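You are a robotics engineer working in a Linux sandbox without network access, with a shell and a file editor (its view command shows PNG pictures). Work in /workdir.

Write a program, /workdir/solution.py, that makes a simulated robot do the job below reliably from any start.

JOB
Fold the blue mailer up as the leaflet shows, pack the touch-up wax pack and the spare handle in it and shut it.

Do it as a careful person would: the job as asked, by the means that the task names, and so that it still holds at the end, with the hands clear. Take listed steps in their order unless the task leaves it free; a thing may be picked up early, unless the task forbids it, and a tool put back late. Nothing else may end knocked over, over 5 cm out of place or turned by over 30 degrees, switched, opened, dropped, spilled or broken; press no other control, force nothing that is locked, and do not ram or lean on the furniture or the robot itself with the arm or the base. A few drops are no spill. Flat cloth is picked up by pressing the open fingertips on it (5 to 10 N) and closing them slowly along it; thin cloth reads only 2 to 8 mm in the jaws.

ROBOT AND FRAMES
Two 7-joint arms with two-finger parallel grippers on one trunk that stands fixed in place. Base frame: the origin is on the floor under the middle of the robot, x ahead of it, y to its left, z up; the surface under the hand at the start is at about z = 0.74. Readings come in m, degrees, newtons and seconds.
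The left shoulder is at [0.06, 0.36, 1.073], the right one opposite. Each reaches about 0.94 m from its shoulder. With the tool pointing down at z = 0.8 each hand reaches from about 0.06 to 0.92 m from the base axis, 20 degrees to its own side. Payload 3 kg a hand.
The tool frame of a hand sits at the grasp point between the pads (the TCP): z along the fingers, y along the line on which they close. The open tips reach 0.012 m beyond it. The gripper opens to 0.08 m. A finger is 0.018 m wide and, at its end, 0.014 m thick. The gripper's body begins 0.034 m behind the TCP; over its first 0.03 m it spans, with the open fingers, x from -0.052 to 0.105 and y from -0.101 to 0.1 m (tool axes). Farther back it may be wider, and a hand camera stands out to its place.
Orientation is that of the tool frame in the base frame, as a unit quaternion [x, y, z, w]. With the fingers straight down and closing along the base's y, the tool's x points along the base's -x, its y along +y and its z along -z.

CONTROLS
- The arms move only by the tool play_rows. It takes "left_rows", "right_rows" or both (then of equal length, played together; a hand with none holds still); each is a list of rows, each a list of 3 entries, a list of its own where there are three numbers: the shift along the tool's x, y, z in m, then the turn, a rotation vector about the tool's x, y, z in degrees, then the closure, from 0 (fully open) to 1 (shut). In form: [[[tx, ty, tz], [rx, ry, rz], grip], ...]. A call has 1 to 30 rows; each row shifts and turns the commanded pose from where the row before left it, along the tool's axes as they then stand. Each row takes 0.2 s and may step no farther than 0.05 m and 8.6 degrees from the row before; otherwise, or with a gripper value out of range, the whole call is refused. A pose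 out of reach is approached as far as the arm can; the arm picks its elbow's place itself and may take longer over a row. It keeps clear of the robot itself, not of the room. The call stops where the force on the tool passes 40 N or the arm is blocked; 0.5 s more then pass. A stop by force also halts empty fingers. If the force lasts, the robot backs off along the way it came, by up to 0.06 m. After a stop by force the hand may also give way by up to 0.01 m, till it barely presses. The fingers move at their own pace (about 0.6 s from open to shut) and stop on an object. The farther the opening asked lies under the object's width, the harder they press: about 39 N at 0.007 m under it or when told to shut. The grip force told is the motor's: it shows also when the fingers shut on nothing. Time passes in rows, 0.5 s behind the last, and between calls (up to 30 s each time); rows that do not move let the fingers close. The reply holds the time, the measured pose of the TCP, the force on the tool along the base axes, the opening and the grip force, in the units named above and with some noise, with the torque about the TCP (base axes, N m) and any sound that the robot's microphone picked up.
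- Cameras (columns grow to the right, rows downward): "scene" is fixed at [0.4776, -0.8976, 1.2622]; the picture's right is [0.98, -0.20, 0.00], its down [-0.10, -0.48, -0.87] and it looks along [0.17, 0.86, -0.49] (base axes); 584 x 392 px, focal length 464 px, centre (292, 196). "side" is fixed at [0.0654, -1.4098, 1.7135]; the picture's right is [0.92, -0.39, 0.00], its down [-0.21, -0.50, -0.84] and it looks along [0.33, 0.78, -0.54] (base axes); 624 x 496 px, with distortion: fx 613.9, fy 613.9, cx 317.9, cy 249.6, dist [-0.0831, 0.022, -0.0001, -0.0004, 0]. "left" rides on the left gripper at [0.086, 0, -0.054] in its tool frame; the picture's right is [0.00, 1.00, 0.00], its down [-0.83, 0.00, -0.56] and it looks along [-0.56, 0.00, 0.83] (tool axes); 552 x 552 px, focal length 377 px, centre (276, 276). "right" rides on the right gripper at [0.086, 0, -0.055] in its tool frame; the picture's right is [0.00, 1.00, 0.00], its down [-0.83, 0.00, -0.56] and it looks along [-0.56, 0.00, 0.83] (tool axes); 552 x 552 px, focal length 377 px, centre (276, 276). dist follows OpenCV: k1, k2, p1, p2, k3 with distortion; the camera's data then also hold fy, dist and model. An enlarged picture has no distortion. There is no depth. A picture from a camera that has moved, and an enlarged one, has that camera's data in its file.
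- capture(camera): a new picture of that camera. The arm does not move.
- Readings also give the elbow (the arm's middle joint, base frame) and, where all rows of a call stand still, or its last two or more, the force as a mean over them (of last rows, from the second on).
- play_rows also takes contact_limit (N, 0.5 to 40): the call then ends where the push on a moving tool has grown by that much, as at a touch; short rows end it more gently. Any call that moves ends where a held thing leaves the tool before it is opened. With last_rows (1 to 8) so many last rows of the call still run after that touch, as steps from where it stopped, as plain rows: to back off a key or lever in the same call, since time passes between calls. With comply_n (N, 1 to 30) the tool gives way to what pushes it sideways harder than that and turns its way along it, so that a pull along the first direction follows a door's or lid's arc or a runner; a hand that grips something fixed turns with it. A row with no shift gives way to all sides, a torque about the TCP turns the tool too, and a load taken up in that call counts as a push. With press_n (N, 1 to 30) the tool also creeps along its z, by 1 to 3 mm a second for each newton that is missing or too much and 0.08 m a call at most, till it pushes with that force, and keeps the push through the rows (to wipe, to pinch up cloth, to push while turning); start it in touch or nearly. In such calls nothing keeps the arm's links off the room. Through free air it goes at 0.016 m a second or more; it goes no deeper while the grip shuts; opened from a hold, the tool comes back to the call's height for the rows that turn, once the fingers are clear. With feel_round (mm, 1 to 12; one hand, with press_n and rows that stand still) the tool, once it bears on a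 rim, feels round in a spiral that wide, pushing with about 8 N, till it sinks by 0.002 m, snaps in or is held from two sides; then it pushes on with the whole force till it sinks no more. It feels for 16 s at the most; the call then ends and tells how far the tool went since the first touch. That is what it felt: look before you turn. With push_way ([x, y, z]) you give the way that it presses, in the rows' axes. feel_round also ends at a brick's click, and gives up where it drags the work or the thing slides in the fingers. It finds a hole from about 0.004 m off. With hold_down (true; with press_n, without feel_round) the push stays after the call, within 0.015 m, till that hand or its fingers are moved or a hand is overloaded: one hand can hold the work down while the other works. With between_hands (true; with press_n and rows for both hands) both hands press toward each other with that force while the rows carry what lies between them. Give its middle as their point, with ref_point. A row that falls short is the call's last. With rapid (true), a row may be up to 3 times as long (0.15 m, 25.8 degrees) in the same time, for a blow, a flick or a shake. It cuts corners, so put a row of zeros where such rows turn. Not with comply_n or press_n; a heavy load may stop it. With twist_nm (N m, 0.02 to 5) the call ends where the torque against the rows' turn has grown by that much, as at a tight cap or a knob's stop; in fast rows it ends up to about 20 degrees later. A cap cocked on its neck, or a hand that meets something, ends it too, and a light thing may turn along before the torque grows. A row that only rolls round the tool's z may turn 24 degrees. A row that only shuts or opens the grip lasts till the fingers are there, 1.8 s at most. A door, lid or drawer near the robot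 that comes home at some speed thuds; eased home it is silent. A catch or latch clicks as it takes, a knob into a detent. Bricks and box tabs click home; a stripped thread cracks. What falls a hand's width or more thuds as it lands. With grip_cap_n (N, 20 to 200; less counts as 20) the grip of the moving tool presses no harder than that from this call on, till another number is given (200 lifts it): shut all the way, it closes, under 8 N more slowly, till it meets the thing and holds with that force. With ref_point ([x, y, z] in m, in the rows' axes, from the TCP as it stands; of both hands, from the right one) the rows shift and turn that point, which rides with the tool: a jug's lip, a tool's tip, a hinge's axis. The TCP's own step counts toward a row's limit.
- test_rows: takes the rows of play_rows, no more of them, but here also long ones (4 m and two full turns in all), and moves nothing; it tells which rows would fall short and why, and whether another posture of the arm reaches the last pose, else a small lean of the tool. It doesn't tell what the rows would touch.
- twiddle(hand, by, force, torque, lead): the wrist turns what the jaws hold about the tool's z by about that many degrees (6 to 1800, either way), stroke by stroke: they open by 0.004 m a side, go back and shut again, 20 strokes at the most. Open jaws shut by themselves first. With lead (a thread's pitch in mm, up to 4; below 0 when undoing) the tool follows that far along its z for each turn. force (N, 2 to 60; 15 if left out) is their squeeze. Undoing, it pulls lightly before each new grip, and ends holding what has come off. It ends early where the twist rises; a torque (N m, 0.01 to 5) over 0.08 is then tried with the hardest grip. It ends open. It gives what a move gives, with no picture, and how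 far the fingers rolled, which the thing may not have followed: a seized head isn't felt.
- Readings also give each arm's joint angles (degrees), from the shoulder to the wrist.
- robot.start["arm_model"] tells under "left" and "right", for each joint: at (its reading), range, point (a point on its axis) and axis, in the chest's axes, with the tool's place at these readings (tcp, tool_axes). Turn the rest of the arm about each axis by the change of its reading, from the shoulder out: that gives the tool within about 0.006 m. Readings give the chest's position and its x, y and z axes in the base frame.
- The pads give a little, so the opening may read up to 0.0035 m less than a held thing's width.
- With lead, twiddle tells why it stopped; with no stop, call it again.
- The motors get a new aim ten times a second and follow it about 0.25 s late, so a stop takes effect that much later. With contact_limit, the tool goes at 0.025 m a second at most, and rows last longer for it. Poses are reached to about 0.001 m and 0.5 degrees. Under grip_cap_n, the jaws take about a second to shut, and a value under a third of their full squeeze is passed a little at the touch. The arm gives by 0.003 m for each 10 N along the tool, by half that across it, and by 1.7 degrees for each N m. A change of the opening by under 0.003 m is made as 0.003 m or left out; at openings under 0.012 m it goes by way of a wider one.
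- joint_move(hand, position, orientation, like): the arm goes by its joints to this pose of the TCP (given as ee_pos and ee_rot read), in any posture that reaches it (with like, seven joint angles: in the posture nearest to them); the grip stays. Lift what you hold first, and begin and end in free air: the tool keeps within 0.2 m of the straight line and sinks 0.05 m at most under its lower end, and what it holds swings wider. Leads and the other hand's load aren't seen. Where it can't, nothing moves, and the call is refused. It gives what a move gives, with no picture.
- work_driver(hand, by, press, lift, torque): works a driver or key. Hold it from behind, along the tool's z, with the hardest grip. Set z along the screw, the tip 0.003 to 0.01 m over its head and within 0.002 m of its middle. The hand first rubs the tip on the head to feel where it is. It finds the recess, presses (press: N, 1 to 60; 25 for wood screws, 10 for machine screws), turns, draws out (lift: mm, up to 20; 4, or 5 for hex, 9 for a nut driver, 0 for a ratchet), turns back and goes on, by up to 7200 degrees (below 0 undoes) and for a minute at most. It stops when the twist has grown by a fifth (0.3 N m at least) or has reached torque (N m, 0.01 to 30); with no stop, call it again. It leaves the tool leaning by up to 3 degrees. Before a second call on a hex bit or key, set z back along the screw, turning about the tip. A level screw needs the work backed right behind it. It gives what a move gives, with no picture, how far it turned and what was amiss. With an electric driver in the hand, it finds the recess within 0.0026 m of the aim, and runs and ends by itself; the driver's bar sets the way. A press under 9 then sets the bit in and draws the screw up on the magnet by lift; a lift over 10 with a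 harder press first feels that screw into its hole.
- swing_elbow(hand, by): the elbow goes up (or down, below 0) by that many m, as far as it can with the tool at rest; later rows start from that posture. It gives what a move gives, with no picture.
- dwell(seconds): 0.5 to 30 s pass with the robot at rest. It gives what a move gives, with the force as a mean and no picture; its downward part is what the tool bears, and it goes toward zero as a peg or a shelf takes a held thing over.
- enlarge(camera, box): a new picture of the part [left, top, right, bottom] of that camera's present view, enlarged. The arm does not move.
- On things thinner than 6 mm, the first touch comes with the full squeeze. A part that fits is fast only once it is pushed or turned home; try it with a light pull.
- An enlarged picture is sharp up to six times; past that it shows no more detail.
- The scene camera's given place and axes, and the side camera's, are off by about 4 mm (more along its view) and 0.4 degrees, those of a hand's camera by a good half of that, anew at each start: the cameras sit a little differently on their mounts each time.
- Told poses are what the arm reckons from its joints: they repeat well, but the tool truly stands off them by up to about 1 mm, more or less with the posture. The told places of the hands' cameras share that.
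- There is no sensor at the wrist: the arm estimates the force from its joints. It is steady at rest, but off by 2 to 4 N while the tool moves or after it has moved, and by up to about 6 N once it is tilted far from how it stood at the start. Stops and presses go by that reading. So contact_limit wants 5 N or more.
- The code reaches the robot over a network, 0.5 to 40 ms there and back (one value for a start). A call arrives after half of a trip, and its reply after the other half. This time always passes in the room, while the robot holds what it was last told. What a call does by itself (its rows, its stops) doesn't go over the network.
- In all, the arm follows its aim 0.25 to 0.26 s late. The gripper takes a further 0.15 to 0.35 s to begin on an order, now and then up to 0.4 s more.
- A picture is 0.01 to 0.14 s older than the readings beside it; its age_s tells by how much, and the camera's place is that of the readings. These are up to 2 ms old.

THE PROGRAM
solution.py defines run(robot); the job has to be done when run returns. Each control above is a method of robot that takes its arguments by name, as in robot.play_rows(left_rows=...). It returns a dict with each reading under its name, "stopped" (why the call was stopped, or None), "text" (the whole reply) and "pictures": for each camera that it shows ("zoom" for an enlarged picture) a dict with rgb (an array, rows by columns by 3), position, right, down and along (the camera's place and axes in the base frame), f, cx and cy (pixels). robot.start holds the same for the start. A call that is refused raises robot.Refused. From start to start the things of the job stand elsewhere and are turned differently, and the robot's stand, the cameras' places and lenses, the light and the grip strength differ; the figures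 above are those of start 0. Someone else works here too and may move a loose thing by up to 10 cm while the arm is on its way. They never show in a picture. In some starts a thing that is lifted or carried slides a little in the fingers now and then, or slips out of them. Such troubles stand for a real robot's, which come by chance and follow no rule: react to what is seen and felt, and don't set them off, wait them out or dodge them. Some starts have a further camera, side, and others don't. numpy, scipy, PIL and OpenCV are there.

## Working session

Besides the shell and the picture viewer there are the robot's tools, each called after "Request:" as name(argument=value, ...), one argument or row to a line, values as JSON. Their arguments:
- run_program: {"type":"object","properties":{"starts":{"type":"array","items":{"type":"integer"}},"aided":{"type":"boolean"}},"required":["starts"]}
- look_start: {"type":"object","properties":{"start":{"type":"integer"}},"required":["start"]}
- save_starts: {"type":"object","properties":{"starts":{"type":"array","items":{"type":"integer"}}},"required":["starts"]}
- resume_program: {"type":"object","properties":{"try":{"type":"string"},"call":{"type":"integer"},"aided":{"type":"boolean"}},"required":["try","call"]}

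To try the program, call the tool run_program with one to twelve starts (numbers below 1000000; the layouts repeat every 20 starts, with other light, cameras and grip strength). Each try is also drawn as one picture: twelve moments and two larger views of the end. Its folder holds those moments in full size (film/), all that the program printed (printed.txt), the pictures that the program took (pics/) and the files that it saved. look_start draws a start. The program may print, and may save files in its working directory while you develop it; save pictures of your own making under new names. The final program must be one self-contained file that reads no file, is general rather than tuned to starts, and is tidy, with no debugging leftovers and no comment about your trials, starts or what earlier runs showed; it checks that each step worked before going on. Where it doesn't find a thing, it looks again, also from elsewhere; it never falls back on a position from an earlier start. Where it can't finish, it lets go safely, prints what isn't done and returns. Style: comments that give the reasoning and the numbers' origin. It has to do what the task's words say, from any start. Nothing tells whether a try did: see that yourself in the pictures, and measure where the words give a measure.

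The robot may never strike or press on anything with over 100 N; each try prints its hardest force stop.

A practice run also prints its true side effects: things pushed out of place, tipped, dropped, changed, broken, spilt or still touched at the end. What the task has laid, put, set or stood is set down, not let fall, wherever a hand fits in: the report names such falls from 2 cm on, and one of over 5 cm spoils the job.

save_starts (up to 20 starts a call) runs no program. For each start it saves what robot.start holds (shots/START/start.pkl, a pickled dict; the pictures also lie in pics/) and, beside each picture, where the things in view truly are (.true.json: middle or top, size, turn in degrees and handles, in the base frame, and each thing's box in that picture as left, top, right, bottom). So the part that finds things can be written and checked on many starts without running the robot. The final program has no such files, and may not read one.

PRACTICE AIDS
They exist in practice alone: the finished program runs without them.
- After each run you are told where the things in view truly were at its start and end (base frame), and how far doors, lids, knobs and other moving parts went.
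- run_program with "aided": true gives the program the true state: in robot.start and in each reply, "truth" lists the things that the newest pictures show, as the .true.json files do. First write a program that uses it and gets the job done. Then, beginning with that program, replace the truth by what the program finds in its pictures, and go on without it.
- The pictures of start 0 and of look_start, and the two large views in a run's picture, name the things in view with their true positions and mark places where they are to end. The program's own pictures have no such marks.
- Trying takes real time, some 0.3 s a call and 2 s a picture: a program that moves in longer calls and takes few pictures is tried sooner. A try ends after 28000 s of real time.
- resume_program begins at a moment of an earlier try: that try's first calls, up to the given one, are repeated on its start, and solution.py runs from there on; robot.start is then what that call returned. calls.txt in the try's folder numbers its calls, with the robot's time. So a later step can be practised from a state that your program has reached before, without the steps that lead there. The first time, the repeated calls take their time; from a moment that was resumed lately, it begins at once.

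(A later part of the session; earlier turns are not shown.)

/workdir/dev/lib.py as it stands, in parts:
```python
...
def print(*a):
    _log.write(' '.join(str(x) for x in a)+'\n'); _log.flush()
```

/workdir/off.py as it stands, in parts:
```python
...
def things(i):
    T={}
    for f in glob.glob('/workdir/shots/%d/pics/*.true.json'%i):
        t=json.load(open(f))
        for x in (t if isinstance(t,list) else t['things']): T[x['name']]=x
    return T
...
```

```bash
cd /workdir && sed -n 341,680p src/7_job.py
```

```text
            count = int(np.ceil(max(abs(wrap(goal.yaw - M.yaw)) / 5, np.linalg.norm(goal.c - M.c) / 15)))
            self.arms.play({self.holder: [clamp_pose(M.toward(goal, k / count), *self.clamped, g=0)
                                          for k in range(1, count + 1)]})
            self.mailer.frame = goal
            self.release()
        raise Trouble('the mailer does not get to its place')

    def press_on(self, h, at, R, g, force):
        """Hold the flat card down with the open fingertips; the other hand then measures it as it is held."""
        M = self.mailer.frame

        def pose_at(z):
            return M.pose((*at, 3 + 9 * np.sqrt(max(0, 1 - R[2, 2] ** 2)) + z), R, g)

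        self.travel(h, pose_at(25))
        self.holder = h
        self.arms.press(h, pose_at, force)
        if self.look().gap(M) > 8:
            raise Trouble('the mailer has been moved')
        return self.mailer.frame

    # ------------------------------------------------------------------------------------------------ leaflet, picture 2

    def get_under(self, h, sy, x, outside, under):
        """Beyond the table's edge, dip the fingertips 9 below the top and slide them under the overhanging card."""
        M = self.mailer.frame

        def pose(y, z):
            return M.pose((x, y, z), hand(-90 * sy, 38, 90 * sy), 0, (9, 0, 12))

        if max(pose(y, 0).p[0] for y in (outside, under)) > self.edge - 22:
            raise Trouble('the card does not overhang enough')
        self.travel(h, pose(outside, 25))
        self.arms.feel(h, pose(outside, -9), pose(under, -9))

    def fold_front(self):
        arms, s = self.arms, self.near
        h = HAND_AT[-s]
        self.bring('edge')
        # Pressed behind its middle, the base would tip up about its back crease.
        M = self.press_on(OTHER[h], (-s * 40, -12), hand(-90, 40, 90), 80, 16)
        self.get_under(h, -1, s * 78, -135, -108)

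        def pose(a):
            return ramp(M, -1, s * np.interp(a, (25, 70), (78, 25)), a, np.interp(a, (0, 60), (53, 48)),
                        np.interp(a, (0, 25, 110), (38, 50, 58)))

        arms.move(h, *map(pose, steps(-8, 136, 6)))
        arms.wait(3)
        arms.move(h, *map(pose, steps(130, 58, 8)))
        arms.move(h, arms.raised(h, 120))
        self.release()
        self.fold_done('front', 60, 76)

    def lift_back(self):
        """Start the back wall's crease from the tuck flap's corner, the only part of that end that overhangs.
        It stays some 25 degrees up, enough to get under it again away from the edge."""
        arms, s = self.arms, self.near
        h = HAND_AT[s]
        self.bring('edge')
        M = self.press_on(OTHER[h], (-s * 35, -12), hand(-90, 8, -90), 80, 17)
        self.get_under(h, 1, s * 58, 295, 266)

        def pose(a, radius=None):
            return ramp(M, 1, s * 58, a, radius or np.interp(a, (0, 60), (210, 190)), np.interp(a, (0, 8, 90), (38, 45, 60)))

        arms.move(h, *map(pose, [*steps(0, 10, 2), *steps(12, 64, 4), *steps(56, 16, 8)]), pose(16, 250))
        arms.move(h, arms.raised(h, 200))
        self.release()
        self.mailer = self.mailer.bent({'lid': 5})
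        self.fold_done('back', 12, 27)

    def fold_back(self):
        """The lid swings right over the base here, so the holder presses on the near side strip instead."""
        arms, s = self.arms, self.near
        h = HAND_AT[s]
        self.bring('inland')
        M = self.press_on(OTHER[h], (s * 166, 0), hand(outward(s)), 66, 20)
        start = min(16, self.mailer.angles['back'] - 8)

        def long(a, radius=None):
            return ramp(M, 1, -s * 5, a, radius or np.interp(a, (20, 60), (203, 190)), np.interp(a, (8, 90), (45, 60)))

        def short(a):
            return ramp(M, 1, -s * 15, a, np.interp(a, (100, 150), (54, 51)), np.interp(a, (95, 150), (62, 38)))

        self.travel(h, long(start, 250))
        arms.move(h, long(start), step=20)
        arms.move(h, *map(long, steps(start, 88, 4)))
        arms.move(h, short(88), step=20)
        arms.move(h, *map(short, steps(94, 130, 6)))
        # From here on the ears meet the side strips and the blank creeps forward: 160 asked makes about 148.
        arms.move(h, *map(short, (140, 148, 154, 160)), step=1.5)
        arms.wait(4)
        arms.move(h, *map(short, steps(154, 99, 5)), ramp(M, 1, -s * 15, 80, 50, 70),
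                  M.pose((-s * 15, 110, 55), hand(-90, 70, 90)), M.pose((-s * 15, 190, 150), hand(-90, 50, 90)))
        self.release()
        self.mailer = self.mailer.bent({('back ear', 1): -10, ('back ear', -1): -10})
        self.fold_done('back', 76, 86)

    # ------------------------------------------------------------------------------------------------ leaflet, picture 3

    def fold_front_ear(self, s):
        arms, h = self.arms, HAND_AT[s]
        M = self.hold_wall(-s * 62, 25)

        def pose(a, z=41):
            return front_ear_pose(M, s, 88, a, z)

        self.travel(h, pose(-20, 80))
        arms.feel(h, pose(-20))
        arms.move(h, *map(pose, steps(-10, 156, 10)))
        arms.wait(3)
        arms.move(h, *map(pose, steps(140, 60, 20)), pose(60, 110))
        self.fold_done(('front ear', s), 68, 84)

    def fold_back_ear(self, s):
        arms, h = self.arms, HAND_AT[s]
        M, out = self.hold_wall(-s * 62, 25), outward(s)
        R = hand(out + 180, 62, out)

        def pose(a):
            return back_ear_pose(M, s, self.mailer.angles['back'], a)

        self.travel(h, M.pose((s * 190, 30, 90), R, 78))
        arms.move(h, M.pose((s * 190, 45, 55), R), pose(-42), step=15)
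        arms.move(h, *map(pose, [*steps(-35, 70, 7), *steps(75, 115, 5), *steps(120, 156, 9)]))
        arms.wait(3)
        arms.move(h, *[pose(a)._replace(g=0) for a in (140, 125, 110)], M.pose((s * 170, 25, 60), R),
                  M.pose((s * 230, 0, 160), hand(out + 180, 30, out)))
        self.fold_done(('back ear', s), 68, 84)

    # ------------------------------------------------------------------------------------------------ pictures 4 and 5

    def raise_side(self, s):
        """The holder lifts the box by 22 mm, the other hand gets under the side strip and creases the outer wall."""
        arms, h = self.arms, HAND_AT[s]
        M, out = self.hold_wall(-s * 62, 25), outward(s)
        held = arms.aim[self.holder]

        def pose(x, z):
            return M.pose((s * x, -20, z), hand(out + 180, 38, out), 0, (-9, 0, 12))

        self.travel(h, pose(255, 25))
        arms.feel(h, pose(255, 2))
        arms.move(self.holder, held._replace(p=held.p + vec(0, 0, 22)), step=8)
        arms.move(h, pose(210, 2), step=8)
        arms.move(self.holder, held, step=8)
        arms.move(h, *[side_ramp(M, s, a, np.interp(a, (10, 60), (50, 44)), np.interp(a, (5, 60), (38, 58)))
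                       for a in steps(8, 76, 4)])
        arms.wait(2)
        arms.move(h, *[side_ramp(M, s, a, 44, 55) for a in steps(70, 30, 8)], side_ramp(M, s, 26, 85, 50))
        self.fold_done(('outer', s), 22, 40)

    def nudge_back(self, s):
        """Under 84 degrees the back wall lifts its ear's corner into the way of the side wall's top.
        A push on the wing, by the open hand's rear finger, leaves it at the upper end of its play."""
        arms, h, M = self.arms, HAND_AT[s], self.mailer.frame

        def pose(x, y):
            return M.pose((s * x, y, 122), hand(outward(s) + 180, 60, outward(s)), 78)

        self.travel(h, pose(230, 20))
        arms.move(h, pose(160, 56), pose(120, 56))
        arms.move(h, pose(120, 4), step=10)
        arms.move(h, pose(120, 45), step=5)
        arms.move(h, pose(170, 45), pose(230, 0))

    def roll_side(self, s):
        arms, h = self.arms, HAND_AT[s]
        M = self.hold_wall(-s * 62, 25)
        if ('inner', -s) not in self.mailer.angles:
            self.nudge_back(s)
        self.travel(h, side_roll(M, s, 28, 0, 85, 40, 0))
        arms.move(h, *roll_path(M, s))
        arms.move(h, *[pinch_pose(M, s, *pose) for pose in
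                       ((28, -12, 31.5), (24, -12, 31.3), (20, -12, 31), (16, -11, 30.5), (13, -5, 28))], step=1)
        arms.move(h, pinch_pose(M, s, 13, 0, 25), step=1.5)
        clicks = arms.clicks
        arms.grip(h, 0)
        # Pinched together and drawn down, the two tabs click into their slots at a little over 20 N.
        for z in steps(22, 5, 1.5):
            arms.move(h, pinch_pose(M, s, 0, 0, z), step=1.5)
            if arms.lift(h) > (26 if arms.clicks >= clicks + 2 else 35):
                break
        arms.move(h, pinch_pose(M, s, 0, 0, 24), step=4)
        arms.grip(h, 30)
        arms.move(h, arms.raised(h, 150))
        self.mailer = self.mailer.bent({('outer', s): 89.5, ('top', s): 81, ('inner', s): 98, 'back': 88,
                                        ('front ear', s): 89, ('back ear', s): 89})
        if arms.clicks < clicks + 2:
            raise Trouble('the tabs did not click')
        self.look()

    # ------------------------------------------------------------------------------------------------ leaflet, picture 6

    def fold_wing(self, s, x, lean):
        """x and lean are the holder's."""
        arms, h = self.arms, HAND_AT[s]
        M, out = self.hold_wall(x, lean), outward(s)
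        R = hand(out + 180, 68, out)

        def pose(a):
            return wing_pose(M, s, self.mailer.angles['back'], self.mailer.angles['lid'], a)

        self.travel(h, M.pose((s * 190, 95, 100), R, 0))
        arms.move(h, pose(-25), step=15)
        arms.move(h, *map(pose, steps(-15, 145, 8)))
        arms.move(h, *map(pose, (152, 158, 164)), step=2)
        arms.wait(3)
        arms.move(h, *map(pose, steps(155, 75, 10)), M.pose((s * 170, 10, 110), R),
                  M.pose((s * 230, 0, 170), hand(out + 180, 30, out)))
        self.fold_done(('wing', s), 84, 91)

    def fold_tuck(self):
        """Keep the tuck flap upright while the lid swings back: that creases the flap, and the lid stays some
        60 degrees open, which a hand needs to get down to the box."""
        arms, h = self.arms, 'right'
        M = self.hold_wall(-22, 12)
        start = self.mailer.angles['lid']

        def pose(lid, height=42, g=None):
            return tuck_pose(M, 1, self.mailer.angles['back'], lid, height, g)

        self.travel(h, pose(start, 90, 50))
        arms.feel(h, pose(start))
        arms.grip(h, 0)
        if not 1 < arms.width(h) < 6:
            raise Trouble('the jaws missed the tuck flap')
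        arms.move(h, *map(pose, steps(start, -108, 4)))
        arms.wait(3)
        arms.move(h, *map(pose, steps(-104, -60, 4)))
        arms.grip(h, 40)
        arms.move(h, pose(-60, 110))
        self.mailer = self.mailer.bent({'lid': -61, 'tuck': 60})
        self.release()
        self.look({'lid': steps(-90, 12, 3), 'tuck': steps(0, 99, 3)})
        if self.mailer.angles['lid'] > -45 or self.mailer.angles['tuck'] < 40:
            raise Trouble('the lid has sprung back')

    # ------------------------------------------------------------------------------------------------ packing

    def pack(self, item, y, z):
        """Lay an item lengthwise in the box, the jaws at y. The hand's body, 46 above the fingertips, comes to rest
        between the front wall and the lid; leaning 8 degrees to the front it gets the fingertips down to z."""
        arms = self.arms
        self.look()
        h, _ = self.pick(item, item is HANDLE)
        M, s = self.mailer.frame, -SIDE[h]

        def pose(x, height):
            return M.pose((x, y, height), hand(outward(s), 8, -90))

        self.carry_item(h, item, arms.raised(h, 45), pose(s * 280, 40), pose(s * 200, 135), step=20)
        self.holder = h
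        M = self.look()
        self.holder = None
        self.carry_item(h, item, pose(0, 135), pose(0, 85), step=20)
        arms.settle(h)
        self.put_down(h, item, pose(0, z))

    # ------------------------------------------------------------------------------------------------ leaflet, picture 7

    def hold_side(self, s):
        h, M = HAND_AT[s], self.mailer.frame
        self.travel(h, wall_top_pose(M, s, 90))
        self.confirm([h])
        self.holder = h
        self.arms.press(h, lambda z: wall_top_pose(M, s, 64 + z), 17)
        return self.look()

    def shut(self):
        arms, h, s = self.arms, 'right', 1
        self.look()
        M = self.hold_side(-s)
        start = self.mailer.angles['lid']
        if start < 0:
            self.travel(h, M.pose((s * 140, *on_lid(start - 16, 10, 15)), hand(outward(s) + 180, 62, outward(s)), 0))
            arms.move(h, lid_push_pose(M, s, start - 8, 10), step=15)
            arms.move(h, *[lid_push_pose(M, s, a) for a in steps(start - 2, 66, 6)])
            arms.wait(2)
            arms.move(h, *[lid_push_pose(M, s, a) for a in steps(60, -4, 8)],
                      M.pose((s * 170, 90, 190), hand(outward(s) + 180, 62, outward(s))))
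            self.mailer = self.mailer.bent({'lid': 17})
            M = self.look({'lid': steps(-21, 60, 3)})
            start = self.mailer.angles['lid']

        def open_hand(a):
            return astride_pose(M, s, on_lid(a, np.interp(a, (0, 30), (18, 22)), 2), np.interp(a, (-30, 20), (0, -20)), 80)

        def pressing(a):
            return astride_pose(M, s, on_lid(a, np.interp(a, (72, 90), (35, 28))), np.interp(a, (72, 84), (16, 0)), 46)

        self.travel(h, open_hand(min(start - 8, 40)))
        arms.move(h, *map(open_hand, steps(min(start - 8, 40), 45, 5)))
        arms.move(h, vee_pose(M, s, 45, 50, 26, 40), step=4)
        # At 115 degrees the flap's end is 95 from the lid's crease and passes inside the front wall, which is 106 from it.
        arms.move(h, *[vee_pose(M, s, 45, t, 26, np.interp(t, (50, 115), (40, 36))) for t in steps(55, 115, 5)])
        arms.move(h, *[vee_pose(M, s, a, np.interp(a, (62, 72), (115, 108)), np.interp(a, (45, 72), (26, 35)),
                                np.interp(a, (45, 72), (36, 22))) for a in steps(48, 72, 3)])
        arms.move(h, *map(pressing, steps(74, 93, 2)))
        arms.wait(2)
        arms.move(h, arms.raised(h, 110), step=4)
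        self.release()
        self.mailer = self.mailer.bent({'tuck': 89})
        self.fold_done('lid', 86, 90)

    def plan(self):
        """The steps in their order, as (what, step, arguments...)."""
        yield 'finding the blank', self.survey
        for item in (WAX, HANDLE):
            yield f'setting the {item.name} aside', self.park, item
        yield 'folding the front wall', self.fold_front
        yield 'starting the back wall', self.lift_back
        yield 'folding the back wall', self.fold_back
        yield 'turning the box to the robot', self.bring, 'square'
        for s in (-1, 1):
            yield f'folding the {HAND_AT[s]} front ear', self.fold_front_ear, s
            yield f'folding the {HAND_AT[s]} back ear', self.fold_back_ear, s
        for s in (1, -1):
            yield f'raising the {HAND_AT[s]} side wall', self.raise_side, s
            yield f'rolling the {HAND_AT[s]} side wall in', self.roll_side, s
        yield 'folding the left wing', self.fold_wing, -1, 62, 25
        yield 'folding the right wing', self.fold_wing, 1, -22, 12
        yield 'folding the tuck flap', self.fold_tuck
        yield 'packing the wax pack', self.pack, WAX, 10, 28
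        yield 'packing the handle', self.pack, HANDLE, -15, 25
        yield 'shutting the lid', self.shut
```

```bash
cd /workdir && cat off.py && cat show.sh && cat tools.py && cat scan.py && cat kin.py && ls runs | tail -5 && ls runs/$(ls runs | tail -1)
```

```text
"""offline access to the src modules (development only)"""
import glob,json,pickle,time,os,sys
for f in sorted(glob.glob('/workdir/src/[1-8]_*.py')): exec(compile(open(f).read(),f,'exec'))
np.set_printoptions(precision=1,suppress=True,linewidth=200)
def things(i):
    T={}
    for f in glob.glob('/workdir/shots/%d/pics/*.true.json'%i):
        t=json.load(open(f))
        for x in (t if isinstance(t,list) else t['things']): T[x['name']]=x
    return T
def draw(view,mailer=None,k=1):
    im=np.clip(view.rgb[:,:,::-1],0,255).astype(np.uint8).copy(); im[view.open==0]//=2
    if k!=1: im=cv2.resize(im,None,fx=k,fy=k,interpolation=cv2.INTER_CUBIC)
    if mailer:
        e=visible_edges(mailer,view); o=edge_offsets(view,e,4)
        for p,d,ol in zip(e.pixel,o,e.outline):
            cv2.circle(im,tuple(np.round(((p+.5)*k-.5)*8).astype(int).tolist()),9,((0,255,0) if ol else (255,255,0)) if abs(d)<1.5 else (0,0,255),-1,cv2.LINE_AA,3)
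    return im
def tile(ims,cols,w=None,out='/workdir/view/a.png'):
    if w: ims=[cv2.resize(i,(w,w*i.shape[0]//i.shape[1]),interpolation=cv2.INTER_AREA) for i in ims]
    ims=list(ims)
    while len(ims)%cols: ims.append(ims[0]*0)
    cv2.imwrite(out,np.vstack([np.hstack(ims[i:i+cols]) for i in range(0,len(ims),cols)]))
#!/bin/bash
# show.sh [cols] [width] : log of the last run and a sheet of its own pictures in view/a.png
d=$(ls -d runs/* | tail -1); cat $d/log.txt 2>/dev/null | cut -c1-200 | tail -${3:-70}
python3 -c "
from tools import *
fs=[f for f in sorted(glob.glob('$d/pics/*.png')) if '/000_' not in f]
if fs: sheet(fs,'view/a.png',${1:-3},w=${2:-480})"
"""offline helpers (development only)"""
import cv2,json,glob,numpy as np,os,sys
def load(png):
    c=json.load(open(png[:-4]+'.json'))
    c={k:(np.array(v) if isinstance(v,list) else v) for k,v in c.items()}
    c['rgb']=cv2.imread(png)[:,:,::-1].copy()
    return c
def project(c,P):
    d=np.asarray(P)-c['position']
    z=d@c['along']; x=d@c['right']/z; y=d@c['down']/z
    if 'dist' in c:
        k1,k2,p1,p2,k3=c['dist']; r2=x*x+y*y; f=1+k1*r2+k2*r2*r2+k3*r2**3
        x,y=x*f+2*p1*x*y+p2*(r2+2*x*x),y*f+p1*(r2+2*y*y)+2*p2*x*y
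    return np.stack([c['f']*x+c['cx'],c.get('fy',c['f'])*y+c['cy']],-1)
def rectify(c,org,yaw,xs,ys,z):
    X,Y=np.meshgrid(xs,ys); a=np.radians(yaw)
    P=np.stack([org[0]+X*np.cos(a)-Y*np.sin(a),org[1]+X*np.sin(a)+Y*np.cos(a),X*0+z],-1)
    uv=(project(c,P)-0.5).astype(np.float32)
    return cv2.remap(c['rgb'],uv[...,0],uv[...,1],cv2.INTER_LINEAR)
def last():
    return sorted(glob.glob('runs/*'))[-1]
def sheet(files,out,cols=3,w=None):
    ims=[cv2.imread(f) for f in files]
    H=max(i.shape[0] for i in ims);W=max(i.shape[1] for i in ims)
    T=[]
    for f,i in zip(files,ims):
        t=np.zeros((H,W,3),np.uint8); t[:i.shape[0],:i.shape[1]]=i
        if w: t=cv2.resize(t,(w,int(H*w/W)),interpolation=cv2.INTER_AREA)
        cv2.putText(t,os.path.basename(f)[:-4],(4,16),0,0.55,(0,255,255),1); T.append(t)
    while len(T)%cols: T.append(T[0]*0)
    cv2.imwrite(out,np.vstack([np.hstack(T[i:i+cols]) for i in range(0,len(T),cols)]))
"""offline: joint comfort of pose paths"""
from kin import *
exec(open('/workdir/dev/lib.py').read().split('_log=')[0]); exec(open('/workdir/dev/steps.py').read())
def track(h,path):
    A=ARM[h]; p,R=path[0][:2]; q=A.q0.copy()
    o=split(h,R); q[6]=np.radians(np.clip(SIDE[h]*o[0]-165,-200,110)*(1 if h=='left' else 1))
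    best=None
    for s in A.solve(p/1000,R):
        c=abs(s[2])+abs(s[4])*0.5+abs(s[0])*0.3
        if best is None or c<best[0]: best=(c,s)
    if best is None: return None
    q=best[1]; Q=[q]; E=0
    for w in path[1:]:
        q,e=A.ik(w[0]/1000,w[1],q,14); Q.append(q); E=max(E,e)
    return np.degrees(Q),E
def report(h,path):
    r=track(h,path)
    if r is None: return 'none'
    Q,E=r
    return ' '.join('q%d %4d %4d'%(i+1,Q[:,i].min(),Q[:,i].max()) for i in (1,2,3,4,5,6))+(' ERR%.0f'%E if E>2 else '')
exec(open('/workdir/dev/model.py').read())
from scipy.spatial import cKDTree
def _box(x,y,z,d=5):
    g=[np.linspace(a,b,max(2,int(abs(b-a)/d)+1)) for a,b in (x,y,z)]; P=np.stack(np.meshgrid(*g,indexing='ij'),-1)
    m=np.ones(P.shape[:3],bool); m[1:-1,1:-1,1:-1]=False; return P[m]
def parts(g):
    o={}
    f=np.vstack([_box((-9,9),(0,np.interp(z,(-34,-20,0,12),(26,26,15,14))),(z,z),3) for z in np.arange(-34,12.1,2)])
    o['f+']=f+V(0,g/2,0); o['f-']=f*V(1,-1,1)-V(0,g/2,0)
    o['body']=np.vstack([_box((-w,w),(-102,102),(z,z)) for z,w in zip(np.linspace(-34,-103,12),np.linspace(18,28,12))])
    o['box']=_box((-52,-30),(-17,17),(-44,-82))
    o['cam']=np.vstack([_box((-12,12),(-13,13),(-12,12))@ry(34).T+V(92,0,-64)]+[_box((-5,5),(-6,6),(-5,5))+V(28,0,-92)+t*V(52,0,20) for t in np.linspace(0,1,7)])
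    o['link']=np.vstack([[(44*cos(a),44*sin(a),z) for a in range(0,360,12) for z in range(-260,-100,10)],_box((-25,25),(-88,-44),(-110,-150),10)])
    return o
def _pp(P,poly):
    A=np.array(poly); B=np.roll(A,-1,0); d=B-A; q=P[:,None,:2]-A
    t=np.clip((q*d).sum(-1)/np.maximum((d*d).sum(-1),1e-9),0,1); e=np.linalg.norm(q-t[...,None]*d,axis=-1).min(1)
    with np.errstate(all='ignore'): ins=(((A[:,1]>P[:,1:2])!=(B[:,1]>P[:,1:2]))&(P[:,:1]<A[:,0]+(P[:,1:2]-A[:,1])/d[:,1]*d[:,0])).sum(1)%2==1
    return np.hypot(np.where(ins,0,e),P[:,2])-1.5
def clear(M,poses,angles,edge=None,limit=8):
    """poses: {hand:(p,R,g)}; returns text of everything nearer than limit"""
    out=[]; C={h:{k:v@R.T+p for k,v in parts(g).items()} for h,(p,R,g) in poses.items()}; PL=placed(angles)
    for h in C:
        for k,P in C[h].items():
            Q=M.inv(P)
            for n,(R,t) in PL.items():
                d=_pp((Q-t)@R,PANELS[n][3]).min()
                if d<limit: out.append('%s.%s/%s %.0f'%(h[0],k,n if isinstance(n,str) else n[0]+'+-'[n[1]<0],d))
            if edge:
                d=np.where((P[:,0]>edge)&(P[:,2]<740),-1,np.hypot(np.maximum(edge-P[:,0],0),np.maximum(P[:,2]-740,0))).min()
                if d<limit: out.append('%s.%s/TABLE %.0f'%(h[0],k,d))
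    if len(C)==2:
        b=min((cKDTree(P).query(Q)[0].min(),k,j) for k,P in C['left'].items() for j,Q in C['right'].items()); out.append('L.%s-R.%s %.0f'%(b[1],b[2],b[0]))
    return '; '.join(out)
def armclear(M,h,pose,angles):
    r=track(h,[pose])
    if r is None: return 'noIK'
    _,_,P,A=ARM[h].fk(np.radians(r[0][0])); P=P*1000; w=P[5]; e=P[3]
    j7=pose[0]-pose[1][:,2]*210
    S=np.array([w+(e-w)*t for t in np.linspace(0,1,12)]+[w+A[5]*60,w-A[5]*60,(w+j7)/2,j7]); Q=M.inv(S)
    b=min((_pp((Q-t)@R,PANELS[n][3]).min()-62,str(n)) for n,(R,t) in placed(angles).items())
    return 'arm/%s %.0f'%(b[1],b[0])
"""offline kinematics and clearance checks (development only)"""
import numpy as np,pickle
from scipy.spatial.transform import Rotation as Rot
_S=pickle.load(open('/workdir/shots/17/start.pkl','rb')); AM=_S['arm_model']; CH=np.array(_S['chest position'])
def _rot(a,t):
    K=np.array([[0,-a[2],a[1]],[a[2],0,-a[0]],[-a[1],a[0],0]]); return np.eye(3)+np.sin(t)*K+(1-np.cos(t))*K@K
class Arm:
    def __init__(s,h):
        m=AM[h]; s.q0=np.radians(m['at']); s.lim=np.radians(m['range']); s.pt=np.array(m['point'])+CH
        s.ax=np.array(m['axis']); s.ax/=np.linalg.norm(s.ax,axis=1)[:,None]; s.tcp=np.array(m['tcp'])+CH; s.R0=Rot.from_matrix(np.array(m['tool_axes']).T).as_matrix()
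    def fk(s,q):
        R=np.eye(3); t=np.zeros(3); P=[];A=[]
        for i in range(7):
            p=R@s.pt[i]+t; a=R@s.ax[i]; P.append(p);A.append(a); Q=_rot(a,q[i]-s.q0[i]); R=Q@R; t=Q@(t-p)+p
        return R@s.tcp+t,R@s.R0,np.array(P),np.array(A)
    def ik(s,p,R,q,n=60):
        q=q.copy(); mid=s.lim.mean(1); half=(s.lim[:,1]-s.lim[:,0])/2
        for it in range(n):
            x,Q,P,A=s.fk(q); e=np.r_[p-x,0.3*Rot.from_matrix(R@Q.T).as_rotvec()]
            J=np.vstack([np.cross(A,x-P).T,0.3*A.T]); Ji=J.T@np.linalg.inv(J@J.T+1e-4*np.eye(6))
            u=(q-mid)/half; g=-0.25*u**7; g[2]-=0.03*q[2]
            dq=Ji@e+((np.eye(7)-np.linalg.pinv(J)@J)@g if it<n-8 else 0); dq*=min(1,0.15/max(1e-9,abs(dq).max()))
            q=np.clip(q+dq,s.lim[:,0],s.lim[:,1])
        x,Q,P,A=s.fk(q); return q,np.linalg.norm(p-x)*1000+np.degrees(Rot.from_matrix(R@Q.T).magnitude())*3
    def solve(s,p,R):
        out=[]
        for q7 in (-150,-60,20,100):
            q=s.q0.copy(); q[6]=np.radians(q7); q,e=s.ik(p,R,q,90)
            if e<1 and not any(abs(q-o).max()<0.3 for o in out): out.append(q)
        return out
ARM={h:Arm(h) for h in('left','right')}
036_start19
037_start19
038_start19
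039_start19
040_start19
calls.txt
film
film.png
log.txt
pics
printed.txt
solution.py
```

```bash
cd /workdir && cat dev/lib.py && cat dev/run.py
```

```text
import numpy as np, pickle
from scipy.spatial.transform import Rotation as Rot
np.set_printoptions(precision=1,suppress=True,linewidth=200)
def rx(a): return Rot.from_euler('x',a,degrees=True).as_matrix()
def ry(a): return Rot.from_euler('y',a,degrees=True).as_matrix()
def rz(a): return Rot.from_euler('z',a,degrees=True).as_matrix()
def sin(a): return np.sin(np.radians(a))
def cos(a): return np.cos(np.radians(a))
def V(*a): return np.array(a,float)
DOWN=np.diag([-1.,1,-1]); SIDE={'left':1,'right':-1}; OTHER={'left':'right','right':'left'}
def hand(az,lean=0,to=0):
    """tool x (camera side) toward azimuth az; wrist leaning by lean toward azimuth to"""
    return rz(to)@ry(lean)@rz(-to)@rz(az+180)@DOWN
def split(h,R):
    w=-R[:,2]; lean=np.degrees(np.arccos(np.clip(w[2],-1,1))); to=np.degrees(np.arctan2(w[1],w[0]))
    x=rz(to)@ry(-lean)@rz(-to)@R[:,0]; az=SIDE[h]*np.degrees(np.arctan2(x[1],x[0]))
    return V(SIDE[h]*((az+75)%360-75),lean*cos(to),lean*sin(to))
def join(o): return hand(o[0],np.hypot(o[1],o[2]),np.degrees(np.arctan2(o[2],o[1])))
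def Q7(h,a): return a-184
def rest(h,az=None): return V(620,SIDE[h]*390,1000),hand(SIDE[h]*150 if az is None else az)
class Frame:
    def __init__(s,x,y,yaw): s.c=V(x,y,740); s.R=rz(yaw); s.yaw=yaw
    def p(s,*a): return s.c+s.R@V(*a)
    def inv(s,p): return (p-s.c)@s.R
    def pose(s,at,R,point=(0,0,12)):
        R=s.R@R; return s.p(*at)-R@V(*point),R
    def __repr__(s): return '(%.1f %.1f %.1f)'%(s.c[0],s.c[1],s.yaw)
class Rig:
    def __init__(s,robot):
        s.robot=robot; s.r=robot.start; s.cmd={}; s.g={}; s.T={}; s.clicks=0
        for h in SIDE: s.sync(h); s.g[h]=float(np.clip(s.r[h+'_width']*1000,0,80)) if s.r[h+'_gripper_force']<5 else 0
        s.note(s.r)
    def note(s,r):
        if 'left_ee_pos' in r: s.r=r
        s.fresh=set(); s.clicks+=sum(l.count('click') for l in r.get('text','').split('\n') if l.startswith('heard'))
        for t in r.get('truth',[]): n=t['name'].replace('blue mailer ',''); s.T[n]=t; s.fresh.add(n)
        return r
    def meas(s,h): return np.array(s.r[h+'_ee_pos'])*1000,Rot.from_quat(s.r[h+'_ee_rot']).as_matrix()
    def sync(s,h): s.cmd[h]=s.meas(h)
    def F(s,h): return np.array(s.r[h+'_wrist_force'])
    def ang(s,*names): return ' '.join('%s=%.0f%s'%(''.join(w[0] for w in n.split()),s.T[n]['now'],'' if n in s.fresh else '?') for n in names if n in s.T)
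    def play(s,paths,**kw):
        n=max(len(p) for p in paths.values())
        for i in range(0,n,30):
            args={}
            for h,path in paths.items():
                path=list(path)+[path[-1]]*(n-len(path)); rows=[]; p0,R0=s.cmd[h]
                for p,R,g in path[i:i+30]:
                    rows.append([(R0.T@(p-p0)/1000).tolist(),np.degrees(Rot.from_matrix(R0.T@R).as_rotvec()).tolist(),float(1-g/80)]); p0,R0=p,R
                args[h+'_rows']=rows; s.cmd[h]=(p0,R0); s.g[h]=g
            s.note(s.robot.play_rows(**args,**kw))
            if s.r['stopped']:
                print('  STOP',s.r['stopped'][:70],s.F('left'),s.F('right'))
                if 'left the tool' in s.r['stopped']:
                    for h in paths: s.sync(h)
                    return s.both({h:p[-1] for h,p in paths.items()},step=3)
                if 'contact_limit' not in kw: s.cap('side'); raise SystemExit
                for h in paths: s.sync(h)
                return False
            for h in paths:
                e=np.linalg.norm(s.meas(h)[0]-s.cmd[h][0]); a=np.degrees(Rot.from_matrix(s.meas(h)[1].T@s.cmd[h][1]).magnitude())
                if 'out of reach' in s.r['text']: print('  REACH',[l[:160] for l in s.r['text'].split('\n') if 'out of reach' in l])
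                if e>12+0.4*np.linalg.norm(s.F(h)) or a>5:
                    print('  SHORT',h,round(e),round(a),s.r[h+'_joint angles']); s.cap('side'); raise SystemExit
        return True
    def line(s,h,ways,step=40,turn=8,n=None):
        p0,R0=s.cmd[h]; g=s.g[h]; out=[]
        for w in ways:
            p,R=w[0],w[1]; g=w[2] if len(w)>2 else g
            o0,o1=split(h,R0),split(h,R); d=o1-o0
            k=n or max(1,int(np.ceil(max(np.linalg.norm(p-p0)/step,(abs(d[0])+np.hypot(d[1],d[2]))/turn)-1e-6)))
            out+=[(p0+(p-p0)*j/k,join(o0+d*j/k),g) for j in range(1,k+1)]
            p0,R0=p,R
        return out
    def go(s,h,*ways,step=40,turn=8,**kw): return s.play({h:s.line(h,ways,step,turn)},**kw)
    def both(s,ways,step=40,turn=8,**kw):
        n=max(len(s.line(h,[w],step,turn)) for h,w in ways.items())
        return s.play({h:s.line(h,[w],n=n) for h,w in ways.items()},**kw)
    def free(s,h,*ways):
        """a move that ends in free air: there the reading is the robot's own aim, so a drift can be taken out"""
        s.go(h,*ways); s.true(h)
    def true(s,h):
        want=s.cmd[h]; p,R=s.meas(h)
        if np.linalg.norm(p-want[0])>1.3 or np.degrees(Rot.from_matrix(R.T@want[1]).magnitude())>0.9:
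            print('  drift',h,p-want[0]); s.sync(h); s.go(h,want)
    def home(s,h,az=None):
        """from a pose in free air: up, out to the side, and back into the plain elbow-up posture"""
        p,R=rest(h,az); s.go(h,(p,hand(split(h,s.cmd[h][1])[0])))
        a=split(h,R)[0]*SIDE[h]
        if abs(s.q(h)[2])<10: return s.free(h,(p,R))
        print('  reset',h,s.q(h))
        s.note(s.robot.joint_move(hand=h,position=(p/1000).tolist(),orientation=Rot.from_matrix(R).as_quat().tolist(),like=[-3,8,0,122,0,50,Q7(h,a)]))
        s.sync(h); print('   ->',s.q(h),s.meas(h)[0]-p)
    def q(s,h): return np.round(s.r[h+'_joint angles']).astype(int).tolist()
    def grip(s,h,g,**kw): return s.play({h:[s.cmd[h]+(g,)]},**kw)
    def wait(s,t): s.note(s.robot.dwell(seconds=t))
    def up(s,h,z): p,R=s.cmd[h]; return V(p[0],p[1],max(p[2],740+z)),R
    def cap(s,c):
        r=s.note(s.robot.capture(camera=c)); return r['pictures'][c]
    def zoom(s,c,P,half=60):
        cam=s.robot.start['pictures'][c] if c in s.robot.start['pictures'] else s.cap(c)
        d=P/1000-cam['position']; u=cam['f']*d@cam['right']/(d@cam['along'])+cam['cx']; v=cam['f']*d@cam['down']/(d@cam['along'])+cam['cy']
        H,W=cam['rgb'].shape[:2]; hv=half*H/W
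        u=np.clip(u,half,W-half); v=np.clip(v,hv,H-hv)
        return s.note(s.robot.enlarge(camera=c,box=[int(u-half),int(v-hv),int(u+half),int(v+hv)]))
    def look(s,*need):
        seen=set(s.fresh)
        for c in ('scene','left','right','side'):
            s.cap(c); seen|=s.fresh
            if all(n in seen for n in need+('blue mailer',)): break
        s.fresh=seen; return s.frame()
    def frame(s):
        """the base's true pose, the yaw refined from the pivots that ride on the base"""
        m=s.T['blue mailer']; A=[(0,0)]; B=[m['centre'][:2]]
        for n,q in (('front wall',(0,-54)),('back wall',(0,54)),('right outer wall',(93.2,0)),('left outer wall',(-93.2,0))):
            if n in s.fresh: A.append(q); B.append(s.T[n]['pivot'][:2])
        A=np.array(A,float); B=np.array(B)*1000; a=A-A.mean(0); b=B-B.mean(0); yaw=m['yaw']
        if len(A)>2: yaw+=np.clip((np.degrees(np.arctan2((a[:,0]*b[:,1]-a[:,1]*b[:,0]).sum(),(a*b).sum()))-yaw+180)%360-180,-0.5,0.5)
        c=(B-A@rz(yaw)[:2,:2].T).mean(0); return Frame(c[0],c[1],yaw)
_log=open('log.txt','w')
def print(*a):
    _log.write(' '.join(str(x) for x in a)+'\n'); _log.flush()
def run(robot):
    G=Rig(robot); M=Frame(641,0.8,-90)
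    hold_top(G,'left',M); shut(G,'right',M)
```

```bash
cd /workdir && ls runs/040_start19/pics | head -30; tail -8 runs/040_start19/calls.txt | cut -c1-220; cat runs/040_start19/printed.txt | head; df -h /workdir | tail -1; python3 -c "
from off import *
T=things(19)
for k,v in T.items(): print(k,{a:b for a,b in v.items() if a not in('name',)})" | cut -c1-260
```

```text
367_scene.json
367_scene.png
395_zoom.json
395_zoom.png
399_zoom.json
399_zoom.png
402_zoom.json
402_zoom.png
410_zoom.json
410_zoom.png
413_right.json
413_right.png
346 617.6 s play_rows
347 618.3 s play_rows
348 621.9 s dwell
349 624.6 s play_rows
350 624.6 s enlarge
351 635.1 s dwell
352 636.1 s play_rows
353 636.1 s capture
/dev/vda        252G  1.9G   80G   3% /
blue mailer {'centre': [0.681, -0.153, 0.741], 'size': [0.186, 0.108, 0.003], 'yaw': 5.0, 'tilt': 0, 'foot_top_z': [0.74, 0.743], 'box': [0, 209, 22, 247]}
touch-up wax pack {'centre': [0.759, -0.361, 0.749], 'size': [0.09, 0.036, 0.018], 'yaw': -13.0, 'tilt': 0, 'foot_top_z': [0.74, 0.758]}
blue mailer inside {'top': [0.681, -0.149, 0.743], 'size': [0.142, 0.081], 'yaw': 5.0}
spare handle {'centre': [0.811, 0.333, 0.749], 'size': [0.125, 0.033, 0.018], 'yaw': 105.0, 'tilt': 0, 'foot_top_z': [0.74, 0.758], 'handles': [[0.824, 0.337, 0.749]], 'box': [382, 252, 519, 303]}
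blue mailer tuck flap {'centre': [0.658, 0.093, 0.741], 'handles': [[0.656, 0.112, 0.741]], 'moves': 'turns', 'axis': [1.0, 0.1, 0.0], 'pivot': [0.66, 0.066, 0.741], 'now': -0.0, 'shut_open': [90.0, 0.0], 'box': [132, 5, 239, 215]}
blue mailer lid {'centre': [0.665, 0.014, 0.741], 'moves': 'turns', 'axis': [1.0, 0.1, 0.0], 'pivot': [0.67, -0.038, 0.741], 'now': -0.0, 'shut_open': [90.0, 0.0], 'box': [0, 0, 186, 230]}
blue mailer left front ear {'centre': [0.576, -0.246, 0.741], 'handles': [[0.557, -0.244, 0.741]], 'moves': 'turns', 'axis': [-0.1, 1.0, 0.0], 'pivot': [0.6, -0.246, 0.741], 'now': -0.0, 'shut_open': [90.0, 0.0]}
blue mailer right lid wing {'centre': [0.769, 0.024, 0.741], 'handles': [[0.789, 0.037, 0.741]], 'moves': 'turns', 'axis': [0.1, -1.0, 0.0], 'pivot': [0.747, 0.02, 0.741], 'now': 0.0, 'shut_open': [90.0, 0.0], 'box': [80, 221, 179, 271]}
blue mailer left lid wing {'centre': [0.561, 0.004, 0.741], 'handles': [[0.539, 0.013, 0.741]], 'moves': 'turns', 'axis': [-0.1, 1.0, 0.0], 'pivot': [0.584, 0.005, 0.741], 'now': 0.0, 'shut_open': [90.0, 0.0], 'box': [0, 0, 120, 19]}
blue mailer left wall top {'centre': [0.524, -0.168, 0.741], 'moves': 'turns', 'axis': [-0.1, 1.0, 0.0], 'pivot': [0.527, -0.167, 0.741], 'now': -0.0, 'shut_open': [90.0, 0.0]}
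blue mailer left inner wall {'centre': [0.491, -0.171, 0.741], 'handles': [[0.469, -0.173, 0.741]], 'moves': 'turns', 'axis': [-0.1, 1.0, 0.0], 'pivot': [0.521, -0.168, 0.741], 'now': -0.0, 'shut_open': [90.0, 0.0]}
blue mailer front wall {'centre': [0.689, -0.237, 0.741], 'moves': 'turns', 'axis': [-1.0, -0.1, 0.0], 'pivot': [0.686, -0.206, 0.741], 'now': 0.0, 'shut_open': [90.0, 0.0]}
blue mailer left outer wall {'centre': [0.558, -0.164, 0.741], 'moves': 'turns', 'axis': [-0.1, 1.0, 0.0], 'pivot': [0.588, -0.162, 0.741], 'now': -0.0, 'shut_open': [90.0, 0.0]}
blue mailer back wall {'centre': [0.673, -0.068, 0.741], 'moves': 'turns', 'axis': [1.0, 0.1, 0.0], 'pivot': [0.676, -0.099, 0.741], 'now': -0.0, 'shut_open': [90.0, 0.0], 'box': [0, 57, 81, 242]}
blue mailer right back ear {'centre': [0.786, -0.059, 0.741], 'handles': [[0.805, -0.061, 0.741]], 'moves': 'turns', 'axis': [0.1, -1.0, 0.0], 'pivot': [0.762, -0.059, 0.741], 'now': 0.0, 'shut_open': [90.0, 0.0], 'box': [22, 237, 87, 283]}
blue mailer left back ear {'centre': [0.56, -0.081, 0.741], 'handles': [[0.542, -0.086, 0.741]], 'moves': 'turns', 'axis': [-0.1, 1.0, 0.0], 'pivot': [0.583, -0.076, 0.741], 'now': 0.0, 'shut_open': [90.0, 0.0]}
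```

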